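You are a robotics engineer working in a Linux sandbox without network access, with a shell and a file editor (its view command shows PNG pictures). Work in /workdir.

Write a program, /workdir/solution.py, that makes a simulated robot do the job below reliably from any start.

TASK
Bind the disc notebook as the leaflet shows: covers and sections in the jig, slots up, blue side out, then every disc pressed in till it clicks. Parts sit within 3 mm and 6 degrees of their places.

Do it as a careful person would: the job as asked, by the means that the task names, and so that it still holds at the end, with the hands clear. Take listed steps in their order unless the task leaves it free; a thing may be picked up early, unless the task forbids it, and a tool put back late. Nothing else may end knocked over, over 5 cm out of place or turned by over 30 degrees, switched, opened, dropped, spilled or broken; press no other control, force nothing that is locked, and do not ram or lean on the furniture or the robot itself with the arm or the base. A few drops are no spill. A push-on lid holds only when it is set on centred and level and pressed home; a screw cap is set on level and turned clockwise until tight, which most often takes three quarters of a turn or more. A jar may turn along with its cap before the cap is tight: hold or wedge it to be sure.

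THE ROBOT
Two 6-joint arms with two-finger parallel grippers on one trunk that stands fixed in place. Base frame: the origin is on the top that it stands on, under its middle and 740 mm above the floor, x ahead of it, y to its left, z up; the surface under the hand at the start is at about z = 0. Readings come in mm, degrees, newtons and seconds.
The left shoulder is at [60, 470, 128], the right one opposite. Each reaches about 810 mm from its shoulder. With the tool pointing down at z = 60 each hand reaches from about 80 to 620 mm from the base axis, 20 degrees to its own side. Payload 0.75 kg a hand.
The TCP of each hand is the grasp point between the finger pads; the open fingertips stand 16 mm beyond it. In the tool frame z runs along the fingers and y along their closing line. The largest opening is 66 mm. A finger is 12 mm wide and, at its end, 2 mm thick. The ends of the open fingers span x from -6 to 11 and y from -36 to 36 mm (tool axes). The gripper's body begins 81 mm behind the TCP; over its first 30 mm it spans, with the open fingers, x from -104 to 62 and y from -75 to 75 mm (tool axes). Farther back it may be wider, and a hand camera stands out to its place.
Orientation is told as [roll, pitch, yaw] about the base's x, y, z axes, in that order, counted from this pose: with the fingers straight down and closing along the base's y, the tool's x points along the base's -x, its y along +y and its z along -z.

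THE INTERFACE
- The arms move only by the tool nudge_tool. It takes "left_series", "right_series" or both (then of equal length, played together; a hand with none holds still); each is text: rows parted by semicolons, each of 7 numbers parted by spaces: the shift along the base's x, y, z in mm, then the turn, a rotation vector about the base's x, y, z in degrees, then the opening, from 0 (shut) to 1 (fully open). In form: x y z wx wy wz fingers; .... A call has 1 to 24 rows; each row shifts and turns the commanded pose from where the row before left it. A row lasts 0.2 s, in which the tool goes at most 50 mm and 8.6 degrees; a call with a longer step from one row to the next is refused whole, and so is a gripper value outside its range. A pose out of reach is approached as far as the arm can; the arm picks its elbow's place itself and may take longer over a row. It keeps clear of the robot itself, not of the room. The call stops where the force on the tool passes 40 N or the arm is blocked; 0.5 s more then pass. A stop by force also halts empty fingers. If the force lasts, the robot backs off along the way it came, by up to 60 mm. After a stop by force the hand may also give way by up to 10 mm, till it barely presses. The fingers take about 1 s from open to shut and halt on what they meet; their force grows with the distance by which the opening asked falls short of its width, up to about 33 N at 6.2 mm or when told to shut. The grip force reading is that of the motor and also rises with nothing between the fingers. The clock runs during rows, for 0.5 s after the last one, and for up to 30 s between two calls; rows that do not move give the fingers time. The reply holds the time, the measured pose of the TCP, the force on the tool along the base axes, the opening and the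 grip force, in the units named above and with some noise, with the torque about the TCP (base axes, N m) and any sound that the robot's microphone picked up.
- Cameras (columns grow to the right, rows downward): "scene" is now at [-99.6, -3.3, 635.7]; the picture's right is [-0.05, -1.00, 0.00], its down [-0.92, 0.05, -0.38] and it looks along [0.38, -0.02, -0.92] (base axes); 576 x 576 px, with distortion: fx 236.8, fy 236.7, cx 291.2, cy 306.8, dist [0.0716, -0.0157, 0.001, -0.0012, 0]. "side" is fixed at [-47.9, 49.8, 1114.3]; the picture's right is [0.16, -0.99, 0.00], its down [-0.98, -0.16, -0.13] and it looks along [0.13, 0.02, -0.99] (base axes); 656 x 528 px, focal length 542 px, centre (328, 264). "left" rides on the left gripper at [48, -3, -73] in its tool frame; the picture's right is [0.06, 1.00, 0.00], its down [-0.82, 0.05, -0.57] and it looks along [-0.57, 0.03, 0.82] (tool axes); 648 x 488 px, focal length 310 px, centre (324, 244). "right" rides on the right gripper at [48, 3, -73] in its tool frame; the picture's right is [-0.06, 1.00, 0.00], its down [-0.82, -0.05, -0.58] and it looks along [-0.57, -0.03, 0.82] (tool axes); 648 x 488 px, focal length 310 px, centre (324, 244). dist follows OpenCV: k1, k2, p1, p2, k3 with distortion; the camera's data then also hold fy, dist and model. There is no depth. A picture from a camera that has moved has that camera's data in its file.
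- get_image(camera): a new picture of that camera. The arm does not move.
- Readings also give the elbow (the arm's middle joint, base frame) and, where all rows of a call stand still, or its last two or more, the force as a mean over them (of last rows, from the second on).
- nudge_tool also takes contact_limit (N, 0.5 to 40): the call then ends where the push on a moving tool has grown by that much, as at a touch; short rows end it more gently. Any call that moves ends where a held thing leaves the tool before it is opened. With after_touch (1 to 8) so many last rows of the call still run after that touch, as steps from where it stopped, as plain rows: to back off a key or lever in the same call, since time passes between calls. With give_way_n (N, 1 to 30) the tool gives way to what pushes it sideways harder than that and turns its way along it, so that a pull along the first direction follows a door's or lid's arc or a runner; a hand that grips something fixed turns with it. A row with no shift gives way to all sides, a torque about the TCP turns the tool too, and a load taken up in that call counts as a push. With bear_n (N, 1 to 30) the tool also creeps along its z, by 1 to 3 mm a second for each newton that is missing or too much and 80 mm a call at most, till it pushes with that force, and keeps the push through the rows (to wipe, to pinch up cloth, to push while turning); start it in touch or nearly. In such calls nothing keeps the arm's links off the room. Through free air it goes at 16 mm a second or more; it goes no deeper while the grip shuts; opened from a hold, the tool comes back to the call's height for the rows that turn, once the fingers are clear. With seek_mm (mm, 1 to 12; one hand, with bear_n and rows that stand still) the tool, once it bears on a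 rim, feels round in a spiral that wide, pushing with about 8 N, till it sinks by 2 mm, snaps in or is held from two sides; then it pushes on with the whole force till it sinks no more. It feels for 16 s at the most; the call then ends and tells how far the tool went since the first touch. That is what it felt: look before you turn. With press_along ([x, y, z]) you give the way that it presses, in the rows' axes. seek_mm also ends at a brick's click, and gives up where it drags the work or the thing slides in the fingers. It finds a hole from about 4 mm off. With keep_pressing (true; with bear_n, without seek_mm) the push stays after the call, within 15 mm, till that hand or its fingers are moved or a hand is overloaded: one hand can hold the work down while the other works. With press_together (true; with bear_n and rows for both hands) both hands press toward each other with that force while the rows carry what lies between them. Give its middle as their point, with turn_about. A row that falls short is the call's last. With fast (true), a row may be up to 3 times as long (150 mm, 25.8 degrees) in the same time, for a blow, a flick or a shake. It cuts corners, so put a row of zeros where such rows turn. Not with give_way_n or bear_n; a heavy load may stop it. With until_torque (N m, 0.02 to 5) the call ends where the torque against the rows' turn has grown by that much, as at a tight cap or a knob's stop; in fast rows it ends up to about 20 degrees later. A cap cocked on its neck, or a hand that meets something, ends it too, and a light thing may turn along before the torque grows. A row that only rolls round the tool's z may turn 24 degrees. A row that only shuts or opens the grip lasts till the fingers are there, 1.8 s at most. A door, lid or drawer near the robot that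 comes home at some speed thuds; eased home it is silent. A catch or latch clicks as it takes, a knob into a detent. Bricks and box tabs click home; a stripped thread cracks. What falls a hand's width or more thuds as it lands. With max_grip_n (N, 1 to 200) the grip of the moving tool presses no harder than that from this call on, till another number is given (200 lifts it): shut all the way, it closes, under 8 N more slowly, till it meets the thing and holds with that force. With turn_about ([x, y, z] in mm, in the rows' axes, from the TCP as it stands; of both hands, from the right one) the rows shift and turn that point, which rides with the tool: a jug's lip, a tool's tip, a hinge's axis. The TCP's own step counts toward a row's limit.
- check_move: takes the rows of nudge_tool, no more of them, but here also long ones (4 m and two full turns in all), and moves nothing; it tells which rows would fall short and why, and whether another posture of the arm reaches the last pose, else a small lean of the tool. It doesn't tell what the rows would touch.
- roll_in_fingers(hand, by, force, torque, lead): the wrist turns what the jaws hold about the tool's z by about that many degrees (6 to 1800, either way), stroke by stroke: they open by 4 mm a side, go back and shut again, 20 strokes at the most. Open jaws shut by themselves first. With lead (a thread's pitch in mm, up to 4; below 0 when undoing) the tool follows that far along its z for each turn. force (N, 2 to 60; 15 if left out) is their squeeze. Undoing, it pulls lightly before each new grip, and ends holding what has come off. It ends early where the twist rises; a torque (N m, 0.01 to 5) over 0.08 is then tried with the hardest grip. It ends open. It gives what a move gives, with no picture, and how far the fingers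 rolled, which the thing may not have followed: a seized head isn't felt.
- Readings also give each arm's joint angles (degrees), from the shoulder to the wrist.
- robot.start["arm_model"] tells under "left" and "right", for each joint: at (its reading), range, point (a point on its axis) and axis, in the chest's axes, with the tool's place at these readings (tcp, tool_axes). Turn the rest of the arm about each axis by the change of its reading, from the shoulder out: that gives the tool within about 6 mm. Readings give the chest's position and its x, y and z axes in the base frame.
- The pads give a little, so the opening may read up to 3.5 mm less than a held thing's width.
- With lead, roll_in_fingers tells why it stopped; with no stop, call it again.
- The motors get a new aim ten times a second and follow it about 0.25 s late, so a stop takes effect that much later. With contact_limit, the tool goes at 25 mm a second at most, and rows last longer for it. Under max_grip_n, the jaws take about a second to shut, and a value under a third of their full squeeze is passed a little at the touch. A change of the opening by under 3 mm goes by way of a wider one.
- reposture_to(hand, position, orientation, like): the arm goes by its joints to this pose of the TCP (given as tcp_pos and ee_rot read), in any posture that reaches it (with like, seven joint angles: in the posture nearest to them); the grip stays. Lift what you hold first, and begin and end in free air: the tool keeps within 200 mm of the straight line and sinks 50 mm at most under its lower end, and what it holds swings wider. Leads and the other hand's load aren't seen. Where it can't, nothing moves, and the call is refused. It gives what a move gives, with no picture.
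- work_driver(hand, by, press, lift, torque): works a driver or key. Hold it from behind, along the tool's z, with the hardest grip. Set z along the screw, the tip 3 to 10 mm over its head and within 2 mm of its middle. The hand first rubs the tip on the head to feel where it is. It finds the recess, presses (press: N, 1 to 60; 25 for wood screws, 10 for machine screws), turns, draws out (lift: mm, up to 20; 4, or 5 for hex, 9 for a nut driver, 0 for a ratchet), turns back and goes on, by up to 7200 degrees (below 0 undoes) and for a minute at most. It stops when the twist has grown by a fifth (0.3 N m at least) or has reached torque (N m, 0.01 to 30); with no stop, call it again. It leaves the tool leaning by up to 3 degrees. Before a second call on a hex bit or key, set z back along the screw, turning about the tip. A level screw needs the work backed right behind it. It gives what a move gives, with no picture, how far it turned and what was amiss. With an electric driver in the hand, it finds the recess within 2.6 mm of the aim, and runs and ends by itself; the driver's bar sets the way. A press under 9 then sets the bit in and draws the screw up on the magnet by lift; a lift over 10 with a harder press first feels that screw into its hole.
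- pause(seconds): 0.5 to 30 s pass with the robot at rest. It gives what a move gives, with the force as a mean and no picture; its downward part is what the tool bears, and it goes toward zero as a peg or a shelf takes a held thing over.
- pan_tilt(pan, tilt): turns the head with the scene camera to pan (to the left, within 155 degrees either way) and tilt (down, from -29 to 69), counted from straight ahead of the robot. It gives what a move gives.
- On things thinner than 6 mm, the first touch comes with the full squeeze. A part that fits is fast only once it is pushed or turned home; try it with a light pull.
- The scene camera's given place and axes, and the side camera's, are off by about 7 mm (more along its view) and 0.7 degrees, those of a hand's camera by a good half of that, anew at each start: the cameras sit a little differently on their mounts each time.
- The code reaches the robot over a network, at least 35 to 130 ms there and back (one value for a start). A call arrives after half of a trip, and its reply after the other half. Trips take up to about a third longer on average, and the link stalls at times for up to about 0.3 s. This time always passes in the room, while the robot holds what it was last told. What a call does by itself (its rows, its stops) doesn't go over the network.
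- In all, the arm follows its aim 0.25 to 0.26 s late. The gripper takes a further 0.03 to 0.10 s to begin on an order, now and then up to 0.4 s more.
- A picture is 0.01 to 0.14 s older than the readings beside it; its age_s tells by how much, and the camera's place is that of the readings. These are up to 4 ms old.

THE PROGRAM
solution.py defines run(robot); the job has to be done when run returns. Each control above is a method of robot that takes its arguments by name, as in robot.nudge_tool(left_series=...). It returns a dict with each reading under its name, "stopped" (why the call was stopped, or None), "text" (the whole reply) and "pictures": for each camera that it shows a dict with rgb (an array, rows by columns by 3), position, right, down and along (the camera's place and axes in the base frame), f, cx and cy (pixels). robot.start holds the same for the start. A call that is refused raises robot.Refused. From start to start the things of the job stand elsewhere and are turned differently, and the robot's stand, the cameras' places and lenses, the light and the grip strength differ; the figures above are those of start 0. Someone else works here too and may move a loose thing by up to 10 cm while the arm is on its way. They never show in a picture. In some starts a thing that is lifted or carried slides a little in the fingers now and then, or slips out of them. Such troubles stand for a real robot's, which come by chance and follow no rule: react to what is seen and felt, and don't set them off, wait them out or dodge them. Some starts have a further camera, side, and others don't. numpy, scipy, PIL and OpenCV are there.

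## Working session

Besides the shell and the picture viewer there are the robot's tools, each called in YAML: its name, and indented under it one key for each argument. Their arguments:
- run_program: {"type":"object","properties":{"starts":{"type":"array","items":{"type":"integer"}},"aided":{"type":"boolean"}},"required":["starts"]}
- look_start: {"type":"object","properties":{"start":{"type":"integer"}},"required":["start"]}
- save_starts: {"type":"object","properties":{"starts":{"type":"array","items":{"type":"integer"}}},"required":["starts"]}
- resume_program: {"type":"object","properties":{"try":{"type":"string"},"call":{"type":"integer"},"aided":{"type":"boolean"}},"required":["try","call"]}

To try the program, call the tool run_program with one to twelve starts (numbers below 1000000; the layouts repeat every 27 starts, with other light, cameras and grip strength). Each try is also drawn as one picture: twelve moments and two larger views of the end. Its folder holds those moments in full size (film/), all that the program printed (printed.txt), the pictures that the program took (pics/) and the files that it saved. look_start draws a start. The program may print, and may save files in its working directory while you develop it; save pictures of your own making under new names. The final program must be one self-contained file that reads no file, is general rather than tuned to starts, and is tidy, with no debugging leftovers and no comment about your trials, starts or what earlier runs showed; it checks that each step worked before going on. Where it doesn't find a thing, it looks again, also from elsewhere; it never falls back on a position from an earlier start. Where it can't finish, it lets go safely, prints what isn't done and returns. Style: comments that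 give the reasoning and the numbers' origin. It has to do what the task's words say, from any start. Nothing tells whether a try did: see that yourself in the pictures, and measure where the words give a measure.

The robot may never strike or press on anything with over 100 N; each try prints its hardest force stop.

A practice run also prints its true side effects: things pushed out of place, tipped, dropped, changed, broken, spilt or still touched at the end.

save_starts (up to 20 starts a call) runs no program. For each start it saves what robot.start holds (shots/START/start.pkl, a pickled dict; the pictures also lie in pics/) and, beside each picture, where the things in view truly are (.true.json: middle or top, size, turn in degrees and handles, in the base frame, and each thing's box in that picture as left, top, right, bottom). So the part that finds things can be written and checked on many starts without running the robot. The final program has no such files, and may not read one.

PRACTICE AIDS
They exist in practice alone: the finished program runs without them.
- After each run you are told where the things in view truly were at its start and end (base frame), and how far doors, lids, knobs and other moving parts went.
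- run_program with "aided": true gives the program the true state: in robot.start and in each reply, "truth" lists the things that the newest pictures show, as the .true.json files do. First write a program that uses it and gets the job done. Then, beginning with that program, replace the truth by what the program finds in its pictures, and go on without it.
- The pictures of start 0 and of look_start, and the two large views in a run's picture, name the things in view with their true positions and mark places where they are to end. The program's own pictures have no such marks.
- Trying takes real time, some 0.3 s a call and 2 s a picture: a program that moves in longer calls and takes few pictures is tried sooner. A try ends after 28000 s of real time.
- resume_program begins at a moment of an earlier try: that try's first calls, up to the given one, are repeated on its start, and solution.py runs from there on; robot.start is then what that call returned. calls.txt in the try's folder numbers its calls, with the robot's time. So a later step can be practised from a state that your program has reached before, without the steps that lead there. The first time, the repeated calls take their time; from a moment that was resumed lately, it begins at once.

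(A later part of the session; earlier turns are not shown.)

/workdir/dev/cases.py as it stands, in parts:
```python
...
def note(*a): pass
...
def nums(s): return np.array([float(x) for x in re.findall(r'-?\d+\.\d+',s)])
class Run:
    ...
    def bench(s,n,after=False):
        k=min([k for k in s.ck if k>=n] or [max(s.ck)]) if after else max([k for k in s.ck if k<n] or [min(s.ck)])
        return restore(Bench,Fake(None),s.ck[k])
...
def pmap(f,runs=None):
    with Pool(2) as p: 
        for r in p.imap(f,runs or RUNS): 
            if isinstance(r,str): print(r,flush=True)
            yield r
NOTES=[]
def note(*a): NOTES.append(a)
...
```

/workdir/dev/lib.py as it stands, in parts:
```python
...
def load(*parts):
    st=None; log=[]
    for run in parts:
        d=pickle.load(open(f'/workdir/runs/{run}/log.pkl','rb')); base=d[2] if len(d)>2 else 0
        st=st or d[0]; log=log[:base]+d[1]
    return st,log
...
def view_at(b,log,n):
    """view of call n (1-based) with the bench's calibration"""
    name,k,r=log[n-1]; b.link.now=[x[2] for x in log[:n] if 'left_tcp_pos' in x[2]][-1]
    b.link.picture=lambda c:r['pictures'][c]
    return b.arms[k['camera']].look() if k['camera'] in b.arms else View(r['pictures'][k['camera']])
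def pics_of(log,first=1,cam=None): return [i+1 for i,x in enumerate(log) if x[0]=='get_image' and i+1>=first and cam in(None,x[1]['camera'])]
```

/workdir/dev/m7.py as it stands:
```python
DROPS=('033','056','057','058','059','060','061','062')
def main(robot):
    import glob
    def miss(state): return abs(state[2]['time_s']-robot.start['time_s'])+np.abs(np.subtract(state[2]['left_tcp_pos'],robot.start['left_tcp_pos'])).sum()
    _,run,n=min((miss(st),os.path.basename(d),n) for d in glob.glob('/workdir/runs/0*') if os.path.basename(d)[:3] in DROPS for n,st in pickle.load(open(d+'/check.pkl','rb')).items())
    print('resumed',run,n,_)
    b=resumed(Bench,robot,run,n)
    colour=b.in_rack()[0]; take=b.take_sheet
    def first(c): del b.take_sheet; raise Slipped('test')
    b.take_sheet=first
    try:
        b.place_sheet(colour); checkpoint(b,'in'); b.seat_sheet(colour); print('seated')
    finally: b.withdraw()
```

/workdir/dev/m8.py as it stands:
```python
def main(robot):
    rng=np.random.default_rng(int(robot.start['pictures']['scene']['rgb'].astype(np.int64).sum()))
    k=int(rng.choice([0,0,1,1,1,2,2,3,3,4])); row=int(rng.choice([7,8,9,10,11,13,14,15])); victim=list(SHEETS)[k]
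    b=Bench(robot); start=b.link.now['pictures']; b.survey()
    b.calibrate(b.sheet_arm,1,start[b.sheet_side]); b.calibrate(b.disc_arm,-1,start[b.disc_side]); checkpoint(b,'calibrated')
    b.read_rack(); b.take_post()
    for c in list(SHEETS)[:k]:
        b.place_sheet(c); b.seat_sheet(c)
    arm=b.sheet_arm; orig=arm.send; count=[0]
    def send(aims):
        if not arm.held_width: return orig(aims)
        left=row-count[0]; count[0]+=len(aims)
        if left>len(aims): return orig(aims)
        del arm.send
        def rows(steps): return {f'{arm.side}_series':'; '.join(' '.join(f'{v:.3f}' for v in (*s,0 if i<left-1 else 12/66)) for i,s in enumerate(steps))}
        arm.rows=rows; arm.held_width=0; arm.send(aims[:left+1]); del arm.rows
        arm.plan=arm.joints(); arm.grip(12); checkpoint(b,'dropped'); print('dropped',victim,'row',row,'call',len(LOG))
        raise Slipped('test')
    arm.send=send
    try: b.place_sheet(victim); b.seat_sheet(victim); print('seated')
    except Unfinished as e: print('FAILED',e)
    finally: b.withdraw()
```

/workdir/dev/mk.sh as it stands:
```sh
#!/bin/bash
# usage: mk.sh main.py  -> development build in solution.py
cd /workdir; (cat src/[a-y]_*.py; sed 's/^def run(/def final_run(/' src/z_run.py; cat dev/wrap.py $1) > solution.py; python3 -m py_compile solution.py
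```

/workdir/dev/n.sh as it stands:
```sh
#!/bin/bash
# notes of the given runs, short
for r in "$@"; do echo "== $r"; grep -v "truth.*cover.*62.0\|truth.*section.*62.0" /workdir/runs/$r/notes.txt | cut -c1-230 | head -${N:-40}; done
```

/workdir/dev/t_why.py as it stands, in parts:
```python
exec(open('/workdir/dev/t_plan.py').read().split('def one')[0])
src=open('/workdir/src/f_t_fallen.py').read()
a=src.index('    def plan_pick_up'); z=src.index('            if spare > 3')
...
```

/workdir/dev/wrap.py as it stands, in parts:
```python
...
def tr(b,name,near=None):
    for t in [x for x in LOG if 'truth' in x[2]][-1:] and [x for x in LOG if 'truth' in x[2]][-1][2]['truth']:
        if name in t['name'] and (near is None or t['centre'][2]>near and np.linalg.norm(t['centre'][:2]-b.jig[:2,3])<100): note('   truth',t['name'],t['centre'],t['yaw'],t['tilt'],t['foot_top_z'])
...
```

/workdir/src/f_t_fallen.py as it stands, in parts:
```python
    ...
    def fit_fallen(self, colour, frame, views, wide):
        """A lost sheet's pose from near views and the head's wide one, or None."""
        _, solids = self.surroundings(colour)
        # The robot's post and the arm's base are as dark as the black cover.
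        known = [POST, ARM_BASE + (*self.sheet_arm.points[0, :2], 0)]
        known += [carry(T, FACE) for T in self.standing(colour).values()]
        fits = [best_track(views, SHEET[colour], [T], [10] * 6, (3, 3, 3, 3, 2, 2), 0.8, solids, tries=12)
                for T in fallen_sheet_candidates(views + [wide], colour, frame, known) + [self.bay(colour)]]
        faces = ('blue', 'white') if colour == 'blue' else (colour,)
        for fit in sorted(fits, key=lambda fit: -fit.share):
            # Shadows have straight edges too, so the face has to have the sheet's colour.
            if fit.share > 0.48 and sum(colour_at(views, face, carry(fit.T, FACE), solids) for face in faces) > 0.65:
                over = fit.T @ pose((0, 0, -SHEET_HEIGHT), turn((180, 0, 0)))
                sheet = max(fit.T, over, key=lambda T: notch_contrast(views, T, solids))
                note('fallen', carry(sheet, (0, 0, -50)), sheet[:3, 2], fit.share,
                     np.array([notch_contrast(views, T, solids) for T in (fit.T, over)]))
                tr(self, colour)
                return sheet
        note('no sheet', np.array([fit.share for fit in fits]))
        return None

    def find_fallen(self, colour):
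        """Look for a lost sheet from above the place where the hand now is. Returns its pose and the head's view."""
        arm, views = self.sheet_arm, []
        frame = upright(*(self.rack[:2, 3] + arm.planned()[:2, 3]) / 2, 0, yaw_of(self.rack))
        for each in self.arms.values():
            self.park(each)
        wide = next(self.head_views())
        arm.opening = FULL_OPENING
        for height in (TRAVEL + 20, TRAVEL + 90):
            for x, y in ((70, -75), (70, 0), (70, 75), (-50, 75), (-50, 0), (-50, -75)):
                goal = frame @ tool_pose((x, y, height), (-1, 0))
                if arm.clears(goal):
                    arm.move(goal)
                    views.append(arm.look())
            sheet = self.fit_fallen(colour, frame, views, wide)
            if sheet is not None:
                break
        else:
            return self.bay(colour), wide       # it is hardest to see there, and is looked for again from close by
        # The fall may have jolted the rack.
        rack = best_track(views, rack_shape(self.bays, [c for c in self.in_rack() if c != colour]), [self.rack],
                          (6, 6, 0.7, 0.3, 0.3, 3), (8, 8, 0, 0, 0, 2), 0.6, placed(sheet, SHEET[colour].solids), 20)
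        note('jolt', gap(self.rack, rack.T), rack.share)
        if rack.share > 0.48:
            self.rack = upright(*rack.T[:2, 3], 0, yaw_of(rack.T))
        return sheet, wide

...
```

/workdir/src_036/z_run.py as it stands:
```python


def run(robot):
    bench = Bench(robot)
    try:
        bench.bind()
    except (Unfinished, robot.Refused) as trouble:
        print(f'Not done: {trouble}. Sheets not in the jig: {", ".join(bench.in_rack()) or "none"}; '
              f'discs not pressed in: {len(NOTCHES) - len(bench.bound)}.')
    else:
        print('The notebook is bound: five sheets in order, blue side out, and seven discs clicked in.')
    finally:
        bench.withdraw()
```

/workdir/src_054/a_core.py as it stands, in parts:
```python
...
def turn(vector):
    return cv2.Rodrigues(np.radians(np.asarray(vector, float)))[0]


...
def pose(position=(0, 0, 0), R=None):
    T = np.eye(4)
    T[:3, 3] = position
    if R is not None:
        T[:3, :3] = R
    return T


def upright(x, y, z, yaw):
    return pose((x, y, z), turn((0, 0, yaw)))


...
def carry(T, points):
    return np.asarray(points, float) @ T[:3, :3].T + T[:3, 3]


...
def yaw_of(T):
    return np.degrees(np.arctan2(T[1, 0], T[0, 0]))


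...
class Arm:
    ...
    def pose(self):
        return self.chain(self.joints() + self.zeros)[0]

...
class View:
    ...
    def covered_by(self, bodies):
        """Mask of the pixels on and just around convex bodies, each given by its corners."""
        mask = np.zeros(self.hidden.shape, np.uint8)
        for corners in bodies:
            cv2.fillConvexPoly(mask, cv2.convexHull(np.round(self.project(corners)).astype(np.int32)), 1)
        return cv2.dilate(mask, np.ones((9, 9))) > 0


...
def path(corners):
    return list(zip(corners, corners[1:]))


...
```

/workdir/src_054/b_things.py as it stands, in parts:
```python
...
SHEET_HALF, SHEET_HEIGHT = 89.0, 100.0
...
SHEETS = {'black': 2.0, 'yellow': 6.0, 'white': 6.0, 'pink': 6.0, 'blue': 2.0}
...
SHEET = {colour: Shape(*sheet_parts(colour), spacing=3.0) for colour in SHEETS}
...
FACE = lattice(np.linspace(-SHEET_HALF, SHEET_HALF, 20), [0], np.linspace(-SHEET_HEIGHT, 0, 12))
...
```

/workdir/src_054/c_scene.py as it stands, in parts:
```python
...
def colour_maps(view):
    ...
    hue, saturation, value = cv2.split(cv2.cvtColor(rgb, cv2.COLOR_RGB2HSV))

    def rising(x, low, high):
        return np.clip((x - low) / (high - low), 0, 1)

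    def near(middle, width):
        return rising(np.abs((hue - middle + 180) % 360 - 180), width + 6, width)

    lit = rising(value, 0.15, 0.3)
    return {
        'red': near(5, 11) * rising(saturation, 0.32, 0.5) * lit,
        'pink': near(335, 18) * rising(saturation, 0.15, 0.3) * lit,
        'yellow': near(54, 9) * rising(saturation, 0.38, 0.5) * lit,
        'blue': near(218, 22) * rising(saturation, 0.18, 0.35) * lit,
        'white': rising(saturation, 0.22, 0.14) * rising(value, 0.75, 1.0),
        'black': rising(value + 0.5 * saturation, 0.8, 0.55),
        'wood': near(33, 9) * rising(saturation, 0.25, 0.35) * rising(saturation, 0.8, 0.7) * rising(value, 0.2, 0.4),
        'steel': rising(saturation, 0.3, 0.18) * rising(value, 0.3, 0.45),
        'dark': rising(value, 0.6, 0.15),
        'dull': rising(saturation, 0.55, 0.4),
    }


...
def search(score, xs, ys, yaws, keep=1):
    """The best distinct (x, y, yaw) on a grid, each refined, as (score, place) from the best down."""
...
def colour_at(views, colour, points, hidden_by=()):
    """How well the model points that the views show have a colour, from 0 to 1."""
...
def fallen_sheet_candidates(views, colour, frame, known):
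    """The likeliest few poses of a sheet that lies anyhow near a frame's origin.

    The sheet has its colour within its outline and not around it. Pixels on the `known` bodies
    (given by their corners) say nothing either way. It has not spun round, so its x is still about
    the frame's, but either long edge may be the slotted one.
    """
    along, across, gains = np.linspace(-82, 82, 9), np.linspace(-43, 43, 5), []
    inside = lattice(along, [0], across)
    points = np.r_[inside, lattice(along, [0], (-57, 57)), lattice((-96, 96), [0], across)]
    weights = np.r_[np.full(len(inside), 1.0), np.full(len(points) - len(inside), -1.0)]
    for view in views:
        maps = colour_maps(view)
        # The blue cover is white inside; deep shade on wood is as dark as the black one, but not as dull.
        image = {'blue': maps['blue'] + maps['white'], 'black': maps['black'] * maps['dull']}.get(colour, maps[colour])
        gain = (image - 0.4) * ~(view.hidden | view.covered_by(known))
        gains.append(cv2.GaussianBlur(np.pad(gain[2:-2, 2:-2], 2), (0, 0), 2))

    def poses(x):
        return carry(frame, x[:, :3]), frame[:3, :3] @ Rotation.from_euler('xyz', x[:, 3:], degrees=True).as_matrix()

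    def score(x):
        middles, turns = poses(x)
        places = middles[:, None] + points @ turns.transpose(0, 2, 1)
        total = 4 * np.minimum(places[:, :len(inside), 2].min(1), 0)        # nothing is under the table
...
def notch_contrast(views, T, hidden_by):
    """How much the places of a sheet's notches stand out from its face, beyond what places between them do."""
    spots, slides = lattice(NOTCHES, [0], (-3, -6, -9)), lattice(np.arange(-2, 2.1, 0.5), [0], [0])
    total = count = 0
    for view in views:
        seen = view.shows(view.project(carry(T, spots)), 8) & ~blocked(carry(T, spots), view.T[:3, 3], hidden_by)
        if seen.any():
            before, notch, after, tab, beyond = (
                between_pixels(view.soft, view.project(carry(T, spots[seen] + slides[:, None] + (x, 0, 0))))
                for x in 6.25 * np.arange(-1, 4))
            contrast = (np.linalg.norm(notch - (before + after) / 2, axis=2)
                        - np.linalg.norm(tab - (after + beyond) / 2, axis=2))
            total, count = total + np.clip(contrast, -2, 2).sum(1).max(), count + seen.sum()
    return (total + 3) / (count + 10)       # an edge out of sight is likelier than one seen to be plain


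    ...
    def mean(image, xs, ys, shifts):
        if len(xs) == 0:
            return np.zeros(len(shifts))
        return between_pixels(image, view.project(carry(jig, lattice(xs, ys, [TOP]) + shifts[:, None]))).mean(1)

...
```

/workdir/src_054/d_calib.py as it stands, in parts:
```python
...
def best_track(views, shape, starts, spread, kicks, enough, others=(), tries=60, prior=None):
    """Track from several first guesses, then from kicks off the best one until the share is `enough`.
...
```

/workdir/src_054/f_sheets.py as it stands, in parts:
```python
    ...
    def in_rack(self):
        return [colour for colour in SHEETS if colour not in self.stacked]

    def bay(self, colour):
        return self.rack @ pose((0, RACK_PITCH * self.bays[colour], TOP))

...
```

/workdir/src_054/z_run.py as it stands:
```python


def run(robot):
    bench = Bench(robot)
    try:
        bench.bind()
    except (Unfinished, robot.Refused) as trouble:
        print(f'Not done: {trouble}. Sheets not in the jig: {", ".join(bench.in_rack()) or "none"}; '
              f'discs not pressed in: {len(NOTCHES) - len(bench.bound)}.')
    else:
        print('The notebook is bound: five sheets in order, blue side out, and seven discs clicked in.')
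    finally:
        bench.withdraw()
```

View /workdir/pics/z1.png

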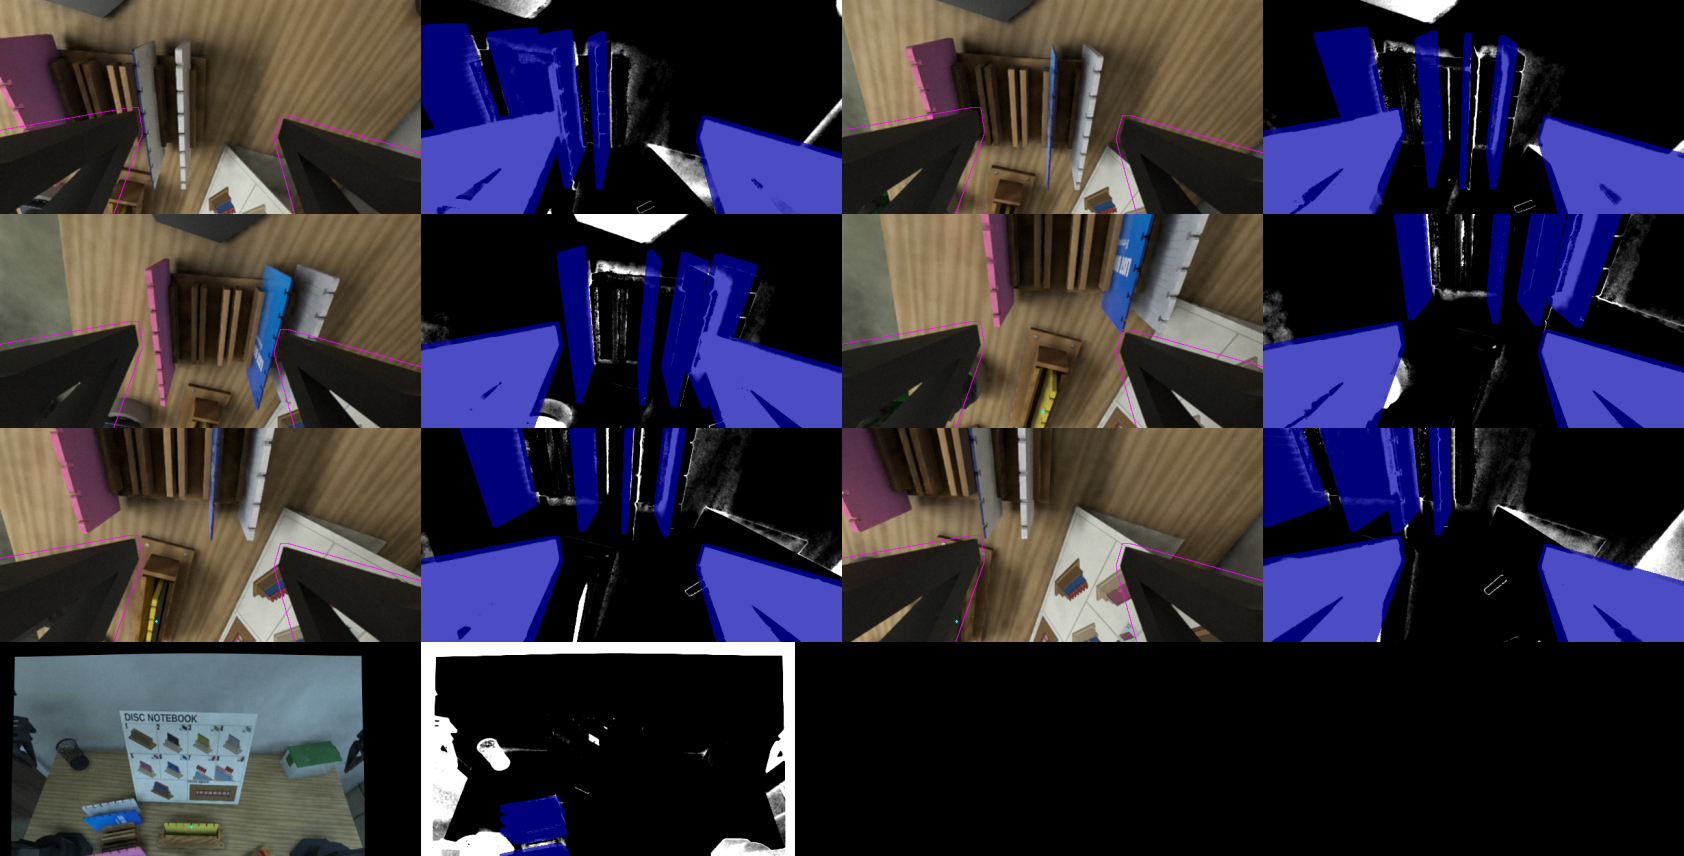

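View /workdir/pics/z2.png

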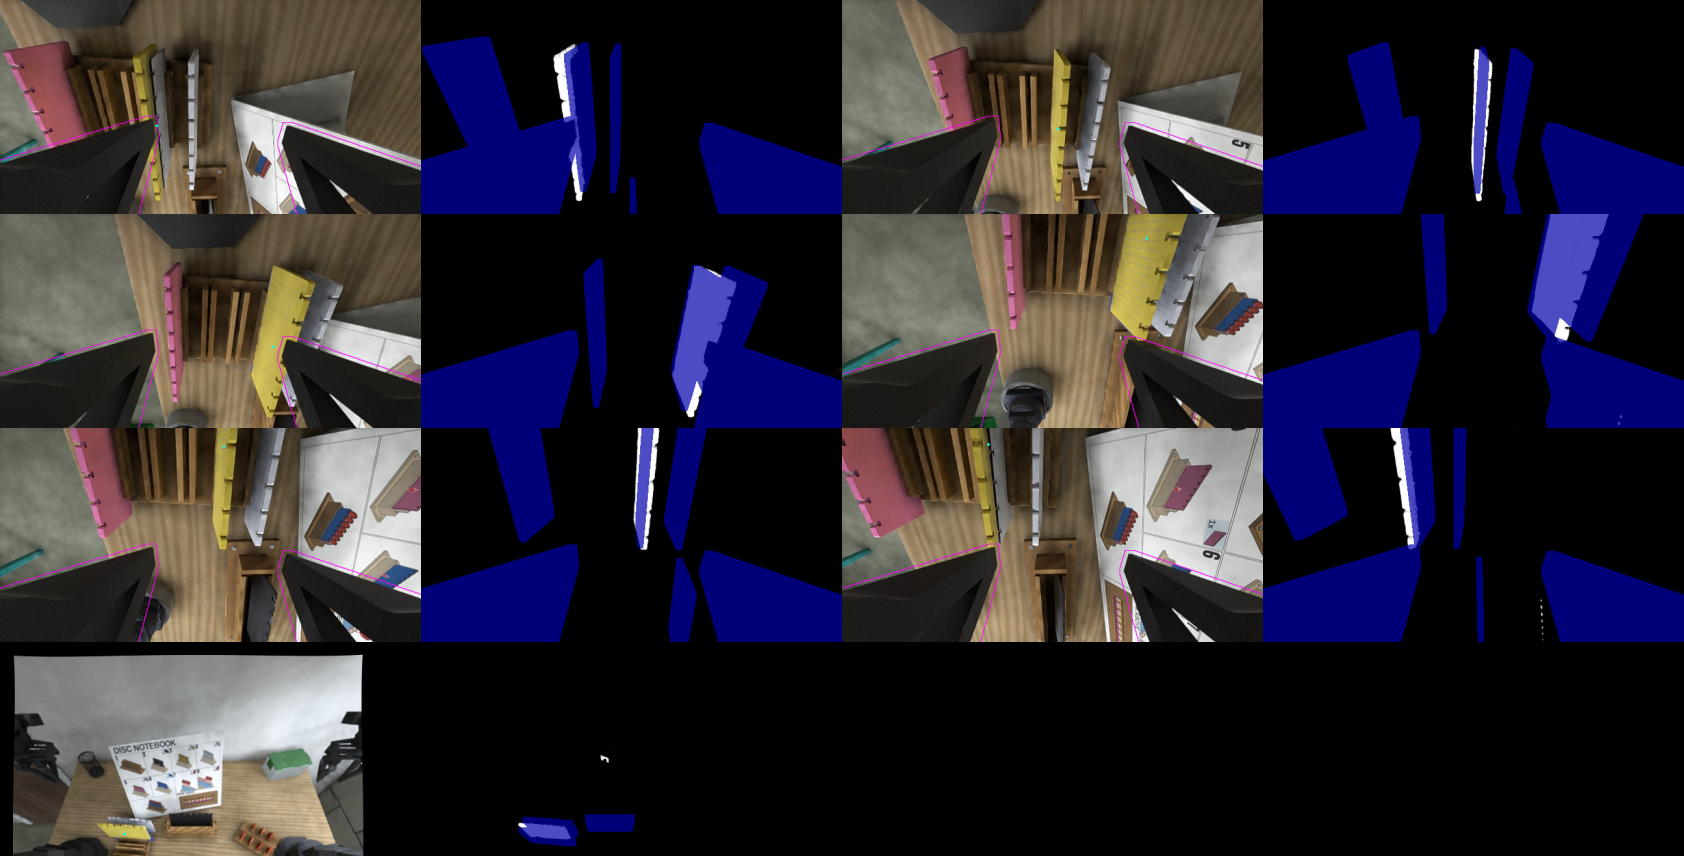

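```bash
cd /workdir && cat > dev/t_find.py <<'E'
exec(open('/workdir/dev/cases.py').read())
def cases():
    out=[]
    for d in sorted(glob.glob('/workdir/runs/0*')):
        run=os.path.basename(d)
        if int(run[:3])<37 or not os.path.exists(d+'/notes.txt') or run[:3] in ('037','039','046','049','054'): continue
        ms=list(re.finditer(r'\[(\d+)\] (fallen|no sheet)',open(d+'/notes.txt').read()))
        out+=[(run,int(m.group(1))) for m in ms]
    return out
def setup(case):
    run,n=case; base=pickle.load(open(f'/workdir/runs/{run}/log.pkl','rb'))[2]
    if base:
        src=re.search(r'resumed (\S+)',open(f'/workdir/runs/{run}/printed.txt').read()).group(1); st,log=load(src,run); R=Run(src); b=R.bench(base+1)
    else:
        st,log=load(run); R=Run(run); b=R.bench(n)
        before=[(k,t) for k,t in R.notes if k<n]
        b.stacked=list(SHEETS)[:sum(t.startswith('lowered') for k,t in before)]
        x=nums([t for k,t in before if t.startswith('rack')][-1]); b.rack=upright(x[0],x[1],0,x[3])
        t=[t for k,t in before if t.startswith('front')][-1]; b.front=int(t.split()[1]); b.bays=eval(re.search(r'\{.*\}',t).group(0))
    ps=[k for k in pics_of(log) if k<=n]; w=max(k for k in ps if log[k-1][1]['camera']=='scene')
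    wide=view_at(b,log,w); views=[view_at(b,log,k) for k in ps if k>w]
    colour=b.in_rack()[0]
    t=[x for l in log[:n] if 'truth' in l[2] for x in l[2]['truth'] if colour in x['name']]
    return b,log,wide,views,colour,t[-1] if t else None
def one(case):
    b,log,wide,views,colour,t=setup(case); arm=b.sheet_arm; NOTES.clear(); t0=time.time()
    globals()['tr']=lambda *a:None
    v=np.array([v.T[:3,3] for v in views]); frame=upright(*(v[:,:2].mean(0)),0,yaw_of(b.rack))@pose((38,0,0))
    S=b.fit_fallen(colour,frame,views,wide)
    c=None if S is None else carry(S,(0,0,-50))
    err=None if c is None else round(np.linalg.norm(c-t['centre']))
    return f'{case[0]}:{case[1]} {colour} {time.time()-t0:.0f}s tilt {t and t["tilt"]} ERR {err} '+' '.join(str(np.round(x,2)) for n in NOTES if n[0]=='cands' for x in n[1:])
if __name__=='__main__': list(pmap(one,[c for c in cases() if len(sys.argv)<2 or c[0][:3] in sys.argv[1:] or c[0].split('start')[1] in sys.argv[1:]]))
E
python3 - <<'E'
def sub(f,a,b):
    s=open(f).read(); assert s.count(a)==1,(f,a,s.count(a)); open(f,'w').write(s.replace(a,b))
f='src/c_scene.py'
sub(f,'''    lit = rising(value, 0.15, 0.3)
    return {
''','''    lit = rising(value, 0.15, 0.3)
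    maps = {
''')
sub(f,'''        'dull': rising(saturation, 0.55, 0.4),
    }
''','''    }
    # A sheet's faces in any light. Deep shade on wood is as dark as the black cover, but not as dull;
    # white goes grey in shade, and the blue cover is white inside.
    faces = {**maps, 'black': maps['black'] * rising(saturation, 0.55, 0.4), 'white': maps['steel'],
             'blue': np.maximum(maps['blue'], maps['steel'])}
    return {**maps, **{f'{colour} face': faces[colour] for colour in SHEETS}}
''')
sub(f,'''        # The blue cover is white inside; deep shade on wood is as dark as the black one, but not as dull.
        image = {'blue': maps['blue'] + maps['white'], 'black': maps['black'] * maps['dull']}.get(colour, maps[colour])
        gain = (image - 0.4) * ~(view.hidden | view.covered_by(known))
''','''        vivid = maps[colour] * (colour not in ('black', 'white'))
        gain = np.where(view.hidden | view.covered_by(known), 0.6 * vivid, maps[f'{colour} face'] - 0.4)
''')
sub(f,'''    The sheet has its colour within its outline and not around it. Pixels on the `known` bodies
    (given by their corners) say nothing either way. It has not spun round, so its x is still about
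    the frame's, but either long edge may be the slotted one.
''','''    The sheet has its colour within its outline and not around it. On the `known` bodies (given by
    their corners), which may hide it, only a vivid colour counts. It has not spun round, so its x
    is still about the frame's, but either long edge may be the slotted one.
''')
f='src/f_t_fallen.py'
s=open(f).read()
a=s.index("        fits = [best_track(views, SHEET[colour], [T], [10] * 6"); b=s.index("    def find_fallen(")
s=s[:a]+'''        found = [(0.62, None)]
        for start in fallen_sheet_candidates(views + [wide], colour, frame, known) + [self.bay(colour)]:
            fit = best_track(views, SHEET[colour], [start], [10] * 6, (3, 3, 3, 3, 2, 2), 0.8, solids, tries=12)
            note('cands', np.array([fit.share, colour_at(views, f'{colour} face', carry(fit.T, FACE), solids), max(notch_contrast(views, T, solids) for T in (fit.T, fit.T @ pose((0, 0, -SHEET_HEIGHT), turn((180, 0, 0)))))]))
            # Shadows and the leaflet have straight edges too, so the colour and the notches count as well.
            if colour_at(views, f'{colour} face', carry(fit.T, FACE), solids) > 0.65:
                found += [(fit.share + 0.25 * notch_contrast(views, T, solids), T)
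                          for T in (fit.T, fit.T @ pose((0, 0, -SHEET_HEIGHT), turn((180, 0, 0))))]
        merit, sheet = max(found, key=lambda item: item[0])
        note('no sheet') if sheet is None else note('fallen', carry(sheet, (0, 0, -50)), sheet[:3, 2], merit)
        tr(self, colour)
        return sheet

'''+s[b:]
open(f,'w').write(s)
E
grep -n "'dull'" src/*.py; timeout 570 python3 dev/t_find.py | sed 's/  */ /g; s/\[ /[/g; s/0\././g'
```

```text
038_start101:98 black 11s tilt 61 ERR 5 [.64 .81 .55] [.88 .84 1.35] [.70 .87 .82] [.58 .82 .20] [.83 .82 1.29] [.87 .85 1.34] [.30 .85 .20]
038_start101:169 black 9s tilt 90 ERR 4 [.59 .51 .30] [.80 .60 .30] [.67 .39 .55] [.79 .69 .86] [.78 .59 .40] [.49 .59 .31] [.39 .00 .44]
040_start102:125 yellow 7s tilt 90 ERR 6 [.69 .92 1.80] [.69 .92 1.80] [.29 .80 .29]
041_start101:98 black 10s tilt 61 ERR 3 [.68 .80 .58] [.95 .82 1.33] [.94 .82 1.33] [.68 .80 .58] [.94 .82 1.33] [.95 .82 1.47] [.28 .82 .20]
042_start105:216 pink 11s tilt 32 ERR 4 [.76 .98 1.50] [.72 .98 1.50] [.73 .98 1.50] [.47 .52 .16] [.35 .45 .15] [.36 .00 .66]
042_start105:266 pink 8s tilt 83 ERR 4 [.71 .94 1.82] [.72 .93 1.82] [.72 .93 1.82] [.33 .00 .33]
043_start108:229 pink 7s tilt 116 ERR 4 [.82 .98 1.24] [.85 .98 1.28] [.31 .74 .37] [.31 .00 .38]
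043_start108:280 pink 10s tilt 98 ERR 4 [.76 .96 1.61] [.75 .97 1.59] [.76 .96 1.61] [.76 .96 1.61] [.35 .00 .31]
044_start111:127 yellow 9s tilt 66 ERR 3 [.52 .91 1.29] [.59 .91 1.45] [.57 .91 1.27] [.30 .32 .51]
045_start112:249 blue 10s tilt 38 ERR 6 [.71 .97 1.82] [.70 .97 1.82] [.44 .84 .54] [.37 .89 .35] [.41 .36 .30]
047_start108:229 pink 6s tilt 116 ERR 4 [.89 .98 1.19] [.89 .98 1.22] [.33 .00 .41]
048_start105:216 pink 11s tilt 32 ERR 4 [.54 .89 1.31] [.75 .98 1.47] [.42 .74 .16] [.49 .61 .11] [.54 .54 .24] [.19 .00 .59]
048_start105:277 pink 8s tilt 90 ERR 3 [.69 .93 1.77] [.70 .93 1.76] [.69 .93 1.77] [.18 .00 .62]
050_start100:96 black 11s tilt 43 ERR 3 [.58 .75 .54] [.30 .58 .20] [.28 .57 .19] [.33 .55 .20] [.33 .57 .20] [.37 .00 .56]
051_start103:230 pink 12s tilt 31 ERR 5 [.58 .96 1.66] [.62 .95 1.08] [.35 .63 .32] [.36 .60 .30] [.35 .60 .14] [.33 .61 .29] [.29 .00 .29]
052_start107:126 yellow 13s tilt 23 ERR 15 [.52 .88 .88] [.29 .71 .20] [.30 .35 .57] [.32 .37 .30] [.32 .31 .41] [.30 .42 .37] [.39 .08 .43]
053_start109:97 black 12s tilt 0 ERR None [.55 .16 1.11] [.51 .26 .18] [.48 .22 .88] [.46 .31 .31] [.50 .31 .43] [.26 .23 .37] [.74 .49 1.10]
055_start4044:200 pink 6s tilt 0 ERR 5 [.92 .97 1.53] [.30 .51 .69] [.29 .41 .58] [.92 .97 1.53]
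056_start113:174 white 12s tilt 0 ERR 3 [.39 .78 .09] [.51 .85 .08] [.53 .85 .06] [.45 .81 .12] [.46 .79 .16] [.43 .81 .24] [.70 .87 1.51]
056_start114:98 black 13s tilt 2 ERR None [.55 .24 .30] [.45 .18 .13] [.64 .48 1.14] [.43 .12 .31] [.41 .15 .10] [.42 .13 .32] [.64 .48 1.12]
056_start115:213 pink 6s tilt 0 ERR 1 [.90 .95 1.57] [.41 .59 .24] [.43 .14 .15]
056_start116:125 yellow 7s tilt 68 ERR 5 [.77 .95 1.55] [.74 .95 1.56] [.38 .67 .14]
056_start117:124 yellow 13s tilt 4 ERR 1 [.41 .28 .29] [.42 .20 .27] [.35 .39 .56] [.41 .22 .30] [.59 .97 1.62] [.38 .32 .34] [.35 .01 .79]
056_start117:142 yellow 25s tilt 4 ERR 1 [.63 .98 1.76] [.32 .26 .13] [.33 .22 .22] [.38 .24 .51] [.41 .26 .25] [.40 .30 .31] [.35 .00 .27]
056_start118:125 yellow 5s tilt 68 ERR 6 [.88 .96 1.81] [.89 .96 1.81] [.37 .66 .11]
056_start119:126 yellow 12s tilt 0 ERR 3 [.69 .71 .74] [.36 .18 .23] [.35 .16 .29] [.47 .21 .23] [.49 .17 .83] [.37 .22 .18] [.84 .74 1.66]
056_start120:128 yellow 13s tilt 0 ERR 3 [.28 .11 .49] [.48 .64 .22] [.36 .51 .32] [.32 .21 .34] [.35 .17 .38] [.33 .22 .20] [.54 .72 1.60]
056_start121:96 black 12s tilt 0 ERR None [.57 .22 .42] [.36 .15 .08] [.41 .15 .08] [.53 .18 .22] [.54 .17 .93] [.30 .12 .21] [.74 .45 1.39]
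056_start122:95 black 12s tilt 0 ERR 265 [.33 .13 .83] [.31 .15 .02] [.57 .44 1.38] [.74 .84 .30] [.19 .34 .30] [.28 .15 .85] [.57 .44 1.38]
056_start123:211 pink 7s tilt 70 ERR 4 [.67 .97 1.81] [.67 .97 1.81] [.25 .00 .22]
056_start124:127 yellow 12s tilt 0 ERR 4 [.68 .73 .12] [.36 .19 .21] [.34 .27 .31] [.34 .29 .23] [.43 .24 .18] [.37 .22 .40] [.82 .80 1.61]
```

```bash
cd /workdir && python3 - <<'E'
f='src/f_t_fallen.py'
s=open(f).read()
a=s.index("        found = [(0.62, None)]"); b=s.index("    def find_fallen(")
s=s[:a]+'''
        def fitted(start, tries):
            return best_track(views, SHEET[colour], [start], [10] * 6, (4, 3, 3, 3, 2, 2), 0.8, solids, tries)

        found = []
        for start in fallen_sheet_candidates(views + [wide], colour, frame, known) + [self.bay(colour)]:
            fit = fitted(start, 12)
            match = colour_at(views, f'{colour} face', carry(fit.T, FACE), solids)
            for T in (fit.T, fit.T @ pose((0, 0, -SHEET_HEIGHT), turn((180, 0, 0)))):
                # Shadows and the leaflet have straight edges too, so colour and notches have to show as well.
                notches = notch_contrast(views, T, solids)
                if min(fit.share, match, notches) > 0.4:
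                    note('cands', np.array([fit.share, match, notches]))
                    found.append((fit.share + 0.3 * match + 0.25 * notches, T))
        if not found:
            note('no sheet')
            return None
        fit = fitted(max(found, key=lambda item: item[0])[1], 30)
        note('fallen', carry(fit.T, (0, 0, -50)), fit.T[:3, 2], fit.share)
        note('cands', fit.share)
        tr(self, colour)
        return fit.T if fit.share > 0.48 else None

'''+s[b:]
open(f,'w').write(s)
f='src/c_scene.py'
s=open(f).read()
old="    return (total + 3) / (count + 10)       # an edge out of sight is likelier than one seen to be plain\n"
assert old in s
open(f,'w').write(s.replace(old,"    return total / (count + 5)      # a few points alone prove little\n"))
E
timeout 570 python3 dev/t_find.py | sed 's/  */ /g; s/\[ /[/g; s/0\././g'
```

```text
038_start101:98 black 10s tilt 61 ERR 6 [.88 .85 1.39] [.70 .87 .86] [.87 .84 1.29] [.87 .85 1.37] .88
038_start101:169 black 10s tilt 90 ERR 4 [.63 .49 .48] [.79 .69 .89] .81
040_start102:125 yellow 9s tilt 90 ERR 6 [.69 .92 1.86] [.69 .92 1.86] .69
041_start101:98 black 10s tilt 61 ERR 4 [.68 .80 .58] [.95 .82 1.39] [.94 .83 1.37] [.96 .82 1.42] [.95 .82 1.54] .95
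042_start105:216 pink 14s tilt 32 ERR 4 [.76 .98 1.55] [.73 .98 1.56] [.72 .98 1.54] .76
042_start105:266 pink 11s tilt 83 ERR 4 [.71 .94 1.89] [.70 .94 1.88] [.69 .94 1.88] .7
043_start108:229 pink 8s tilt 116 ERR 4 [.73 .90 1.19] [.85 .98 1.31] .85
043_start108:280 pink 13s tilt 98 ERR 4 [.76 .96 1.66] [.75 .97 1.64] [.76 .96 1.66] [.76 .96 1.66] .76
044_start111:127 yellow 11s tilt 66 ERR 3 [.52 .91 1.34] [.57 .91 1.31] [.57 .91 1.31] .57
045_start112:249 blue 12s tilt 38 ERR 6 [.71 .97 1.89] [.71 .97 1.89] [.45 .51 .59] [.45 .51 .65] .72
047_start108:229 pink 6s tilt 116 ERR 4 [.74 .91 1.15] [.89 .98 1.25] .89
048_start105:216 pink 14s tilt 32 ERR 4 [.54 .89 1.34] [.75 .98 1.52] [.75 .98 1.52] .76
048_start105:277 pink 11s tilt 90 ERR 3 [.69 .93 1.84] [.70 .93 1.84] [.69 .93 1.84] .7
050_start100:96 black 14s tilt 43 ERR 3 [.58 .75 .54] .58
051_start103:230 pink 15s tilt 31 ERR 5 [.58 .96 1.70] [.60 .94 1.24] .59
052_start107:126 yellow 15s tilt 23 ERR 2 [.62 .91 1.59] .62
053_start109:97 black 14s tilt 0 ERR 3 [.71 .49 1.13] .74
055_start4044:200 pink 6s tilt 0 ERR 5 [.92 .97 1.58] [.92 .97 1.58] .92
056_start113:174 white 14s tilt 0 ERR 3 [.70 .87 1.57] .7
056_start114:98 black 14s tilt 2 ERR 4 [.64 .48 1.17] [.64 .48 1.17] .65
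056_start115:213 pink 6s tilt 0 ERR 1 [.90 .95 1.62] .9
056_start116:125 yellow 9s tilt 68 ERR 5 [.77 .95 1.60] [.74 .94 1.62] .77
056_start117:124 yellow 14s tilt 4 ERR 1 [.59 .97 1.68] .59
056_start117:142 yellow 28s tilt 4 ERR 2 [.61 .98 1.81] .61
056_start118:125 yellow 5s tilt 68 ERR 6 [.88 .96 1.87] [.89 .96 1.87] .89
056_start119:126 yellow 11s tilt 0 ERR 3 [.68 .71 .76] [.84 .74 1.71] .84
056_start120:128 yellow 16s tilt 0 ERR 3 [.55 .72 1.65] .54
056_start121:96 black 14s tilt 0 ERR 3 [.74 .45 1.44] .78
056_start122:95 black 13s tilt 0 ERR 3 [.57 .43 1.47] [.57 .44 1.43] .57
056_start123:211 pink 9s tilt 70 ERR 4 [.67 .97 1.88] [.67 .97 1.88] .67
056_start124:127 yellow 11s tilt 0 ERR 4 [.82 .80 1.65] .82
```

```bash
cd /workdir && dev/mk.sh dev/m7.py && grep -c "def fitted" solution.py && rm -rf src_057 && cp -r src src_057
```

```text
1
```

resume_program:
  try: "056_start117"
  call: 99
  aided: true

```text
start 117: the program ran to its end; ended at 159 s after 0 calls; force stops 0; side effects: none; picture: runs/057_start117/film.png
truly, at the start (base frame, mm): black back cover middle [62.0, 260.0, 62.0], turned -95.0 degrees; yellow leaf section middle [108.0, 256.0, 62.0], turned -95.0 degrees; white leaf section middle [198.0, 249.0, 62.0], turned -95.0 degrees; pink leaf section middle [18.0, 264.0, 62.0], turned -95.0 degrees; blue front cover middle [154.0, 252.0, 62.0], turned -95.0 degrees; binding disc middle [158.0, -226.0, 32.0], turned -124.0 degrees; binding disc middle [135.0, -260.0, 32.0], turned -124.0 degrees; binding disc middle [113.0, -293.0, 32.0], turned -124.0 degrees; binding disc middle [91.0, -326.0, 32.0], turned -124.0 degrees; binding disc middle [205.0, -282.0, 32.0], turned -124.0 degrees; binding disc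 middle [183.0, -315.0, 32.0], turned -124.0 degrees; binding disc middle [160.0, -348.0, 32.0], turned -124.0 degrees; disc notebook leaflet middle [390.0, 74.0, 133.0], turned -79.0 degrees; disc stand middle [152.0, -295.0, 11.0], turned -124.0 degrees; sheet rack middle [108.0, 256.0, 21.0], turned -95.0 degrees; left clip middle [539.0, -403.0, 64.0], turned to -0.0 degrees (shut 0.0, open 100.0)
truly, at the end (base frame, mm): black back cover middle [217.0, 0.0, 62.0], turned -90.0 degrees; yellow leaf section middle [151.0, 259.0, 92.0], turned -94.0 degrees; white leaf section middle [198.0, 249.0, 62.0], turned -95.0 degrees; pink leaf section middle [18.0, 264.0, 62.0], turned -95.0 degrees; blue front cover middle [155.0, 252.0, 62.0], turned -95.0 degrees; binding disc middle [158.0, -226.0, 32.0], turned -124.0 degrees; binding disc middle [135.0, -260.0, 32.0], turned -124.0 degrees; binding disc middle [113.0, -293.0, 32.0], turned -124.0 degrees; binding disc middle [91.0, -326.0, 32.0], turned -124.0 degrees; binding disc middle [205.0, -282.0, 32.0], turned -124.0 degrees; binding disc middle [183.0, -315.0, 32.0], turned -124.0 degrees; binding disc middle [160.0, -348.0, 32.0], turned -124.0 degrees; disc stand middle [152.0, -295.0, 11.0], turned -124.0 degrees; sheet rack middle [108.0, 256.0, 21.0], turned -95.0 degrees; disc notebook leaflet middle [390.0, 74.0, 133.0], turned -79.0 degrees
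truly, parts that move: left clip turns from 0 (shut) to 100 (open) degrees: -0 at the start, -0 to -0 on the way, -0 at the end
Traceback (most recent call last):
  File "solution.py", line 2103, in run
    try: main(r)
         ~~~~^^^
  File "solution.py", line 2119, in main
    _,run,n=min((miss(st),os.path.basename(d),n) for d in glob.glob('/workdir/runs/0*') if os.path.basename(d)[:3] in DROPS for n,st in pickle.load(open(d+'/check.pkl','rb')).items())
            ~~~^^^^^^^^^^^^^^^^^^^^^^^^^^^^^^^^^^^^^^^^^^^^^^^^^^^^^^^^^^^^^^^^^^^^^^^^^^^^^^^^^^^^^^^^^^^^^^^^^^^^^^^^^^^^^^^^^^^^^^^^^^^^^^^^^^^^^^^^^^^^^^^^^^^^^^^^^^^^^^^^^^^^^^^^
  File "solution.py", line 2119, in <genexpr>
    _,run,n=min((miss(st),os.path.basename(d),n) for d in glob.glob('/workdir/runs/0*') if os.path.basename(d)[:3] in DROPS for n,st in pickle.load(open(d+'/check.pkl','rb')).items())
                                                                                                                                                    ~~~~^^^^^^^^^^^^^^^^^^^^^
FileNotFoundError: [Errno 2] No such file or directory: '/workdir/runs/057_start117/check.pkl'
```

```bash
cd /workdir && N=24 dev/n.sh 057_start117 | cut -c1-170; sed -i 's/rng.choice(\[0,0,1,1,1,2,2,3,3,4\])/rng.choice([0,0,2,2,2,2,3,4,4,4])/; s/rng.choice(\[7,8,9,10,11,13,14,15\])/rng.choice([9,10,11,14,15,16,17,19])/' dev/m8.py; dev/mk.sh dev/m8.py; grep -c "0,0,2,2,2,2" solution.py
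```

```text
== 057_start117
1
```

```bash
cd /workdir && python3 - <<'E'
s=open('dev/m7.py').read()
s=s.replace("if os.path.basename(d)[:3] in DROPS for","if os.path.exists(d+'/check.pkl') and 'CHECKPOINT dropped' in open(d+'/notes.txt').read() for").replace("glob.glob('/workdir/runs/0*')","glob.glob('/workdir/runs/0[3-9]*')")
open('dev/m7.py','w').write(s)
E
dev/mk.sh dev/m7.py; grep -c "CHECKPOINT dropped" solution.py
```

```text
1
```

resume_program:
  try: "056_start117"
  call: 99
  aided: true

```text
start 117: the program ran to its end; ended at 391 s after 114 calls; force stops 0; side effects: none; picture: runs/058_start117/film.png
truly, at the start (base frame, mm): black back cover middle [62.0, 260.0, 62.0], turned -95.0 degrees; yellow leaf section middle [108.0, 256.0, 62.0], turned -95.0 degrees; white leaf section middle [198.0, 249.0, 62.0], turned -95.0 degrees; pink leaf section middle [18.0, 264.0, 62.0], turned -95.0 degrees; blue front cover middle [154.0, 252.0, 62.0], turned -95.0 degrees; binding disc middle [158.0, -226.0, 32.0], turned -124.0 degrees; binding disc middle [135.0, -260.0, 32.0], turned -124.0 degrees; binding disc middle [113.0, -293.0, 32.0], turned -124.0 degrees; binding disc middle [91.0, -326.0, 32.0], turned -124.0 degrees; binding disc middle [205.0, -282.0, 32.0], turned -124.0 degrees; binding disc middle [183.0, -315.0, 32.0], turned -124.0 degrees; binding disc middle [160.0, -348.0, 32.0], turned -124.0 degrees; disc notebook leaflet middle [390.0, 74.0, 133.0], turned -79.0 degrees; disc stand middle [152.0, -295.0, 11.0], turned -124.0 degrees; sheet rack middle [108.0, 256.0, 21.0], turned -95.0 degrees; left clip middle [539.0, -403.0, 64.0], turned to -0.0 degrees (shut 0.0, open 100.0)
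truly, at the end (base frame, mm): black back cover middle [217.0, 0.0, 62.0], turned -90.0 degrees; yellow leaf section middle [210.0, 0.0, 62.0], turned -90.0 degrees; white leaf section middle [198.0, 249.0, 62.0], turned -95.0 degrees; pink leaf section middle [18.0, 264.0, 62.0], turned -95.0 degrees; blue front cover middle [155.0, 252.0, 62.0], turned -95.0 degrees; binding disc middle [158.0, -226.0, 32.0], turned -124.0 degrees; binding disc middle [135.0, -260.0, 32.0], turned -124.0 degrees; binding disc middle [113.0, -293.0, 32.0], turned -124.0 degrees; binding disc middle [91.0, -326.0, 32.0], turned -124.0 degrees; binding disc middle [205.0, -282.0, 32.0], turned -124.0 degrees; binding disc middle [183.0, -315.0, 32.0], turned -124.0 degrees; binding disc middle [160.0, -348.0, 32.0], turned -124.0 degrees; disc stand middle [152.0, -295.0, 11.0], turned -124.0 degrees; left clip middle [539.0, -403.0, 64.0], turned to -0.0 degrees (shut 0.0, open 100.0); sheet rack middle [108.0, 256.0, 21.0], turned -95.0 degrees; box lid middle [560.0, -500.0, 78.0], turned -78.0 degrees
truly, parts that move: left clip turns from 0 (shut) to 100 (open) degrees: -0 at the start, -0 to -0 on the way, -0 at the end
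resumed 056_start117 99 0.20000000000001705
The yellow sheet slipped out of the hand.
seated
```

```bash
cd /workdir && N=24 dev/n.sh 058_start117 | cut -c1-170; dev/mk.sh dev/m8.py; grep -c "0,0,2,2,2,2" solution.py
```

```text
== 058_start117
[99] slipped
[124] no sheet
[142] cands [0.63 0.96 1.62]
[142] fallen [150.72 259.20  90.52] [ 0.06 -0.00  1.00] 0.62
[142] cands 0.62
[142]    truth yellow leaf section [151.0, 259.0, 92.0] -94.0 4 [42.0, 142.0]
[142] jolt [-0.57 -0.66 -0.53  0.27  0.06 -0.07] 0.63
[142] options 30
[144] plan 0.44 [0.00 0.00 0.00] entry [153.22 256.35 132.44] [-0.06  0.00 -1.00] 19.0 4.36 [ 64.10 -18.54 127.77   2.00  73.74 -31.24]
[154] last look [ 1.23  1.43  1.48  1.20  0.83 -0.03] 0.91
[159] taken 5.8
[164] lifted 5.1
[169] shown [-3.39  0.33 -1.16 -0.13  0.81 -0.05] 0.99
[169]    truth yellow leaf section [322.0, 381.0, 284.0] 0.0 1 [232.0, 336.0]
[171] spot [300.00 480.00] 180.0 1.0
[174] stood [ 0.68  1.80 -1.62  0.05  0.17  0.05] [-3.6, 0.4, 15.4]
[177] regripped 5.4
[182] post [ 0.22 -3.50 -1.89 -0.25  0.26 -0.07] 0.64
[184] in hand [ 2.33  0.07 -3.90  0.37 -0.49  0.16] 0.98
[190] in hand [-0.01  0.99 -0.96  0.23  0.01  0.05] 0.98
[194] lowered [ 0.04  0.36  1.62 -0.25 -0.27  0.11] [-0.4, -1.4, 2.5]
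[196] CHECKPOINT in wall 234 sim 347.9
[205] pinch 7.4 [ 1.02  0.37 -2.04  0.18  0.09  0.09]
[208] seated 1.78 111.98 0.86 True
1
```

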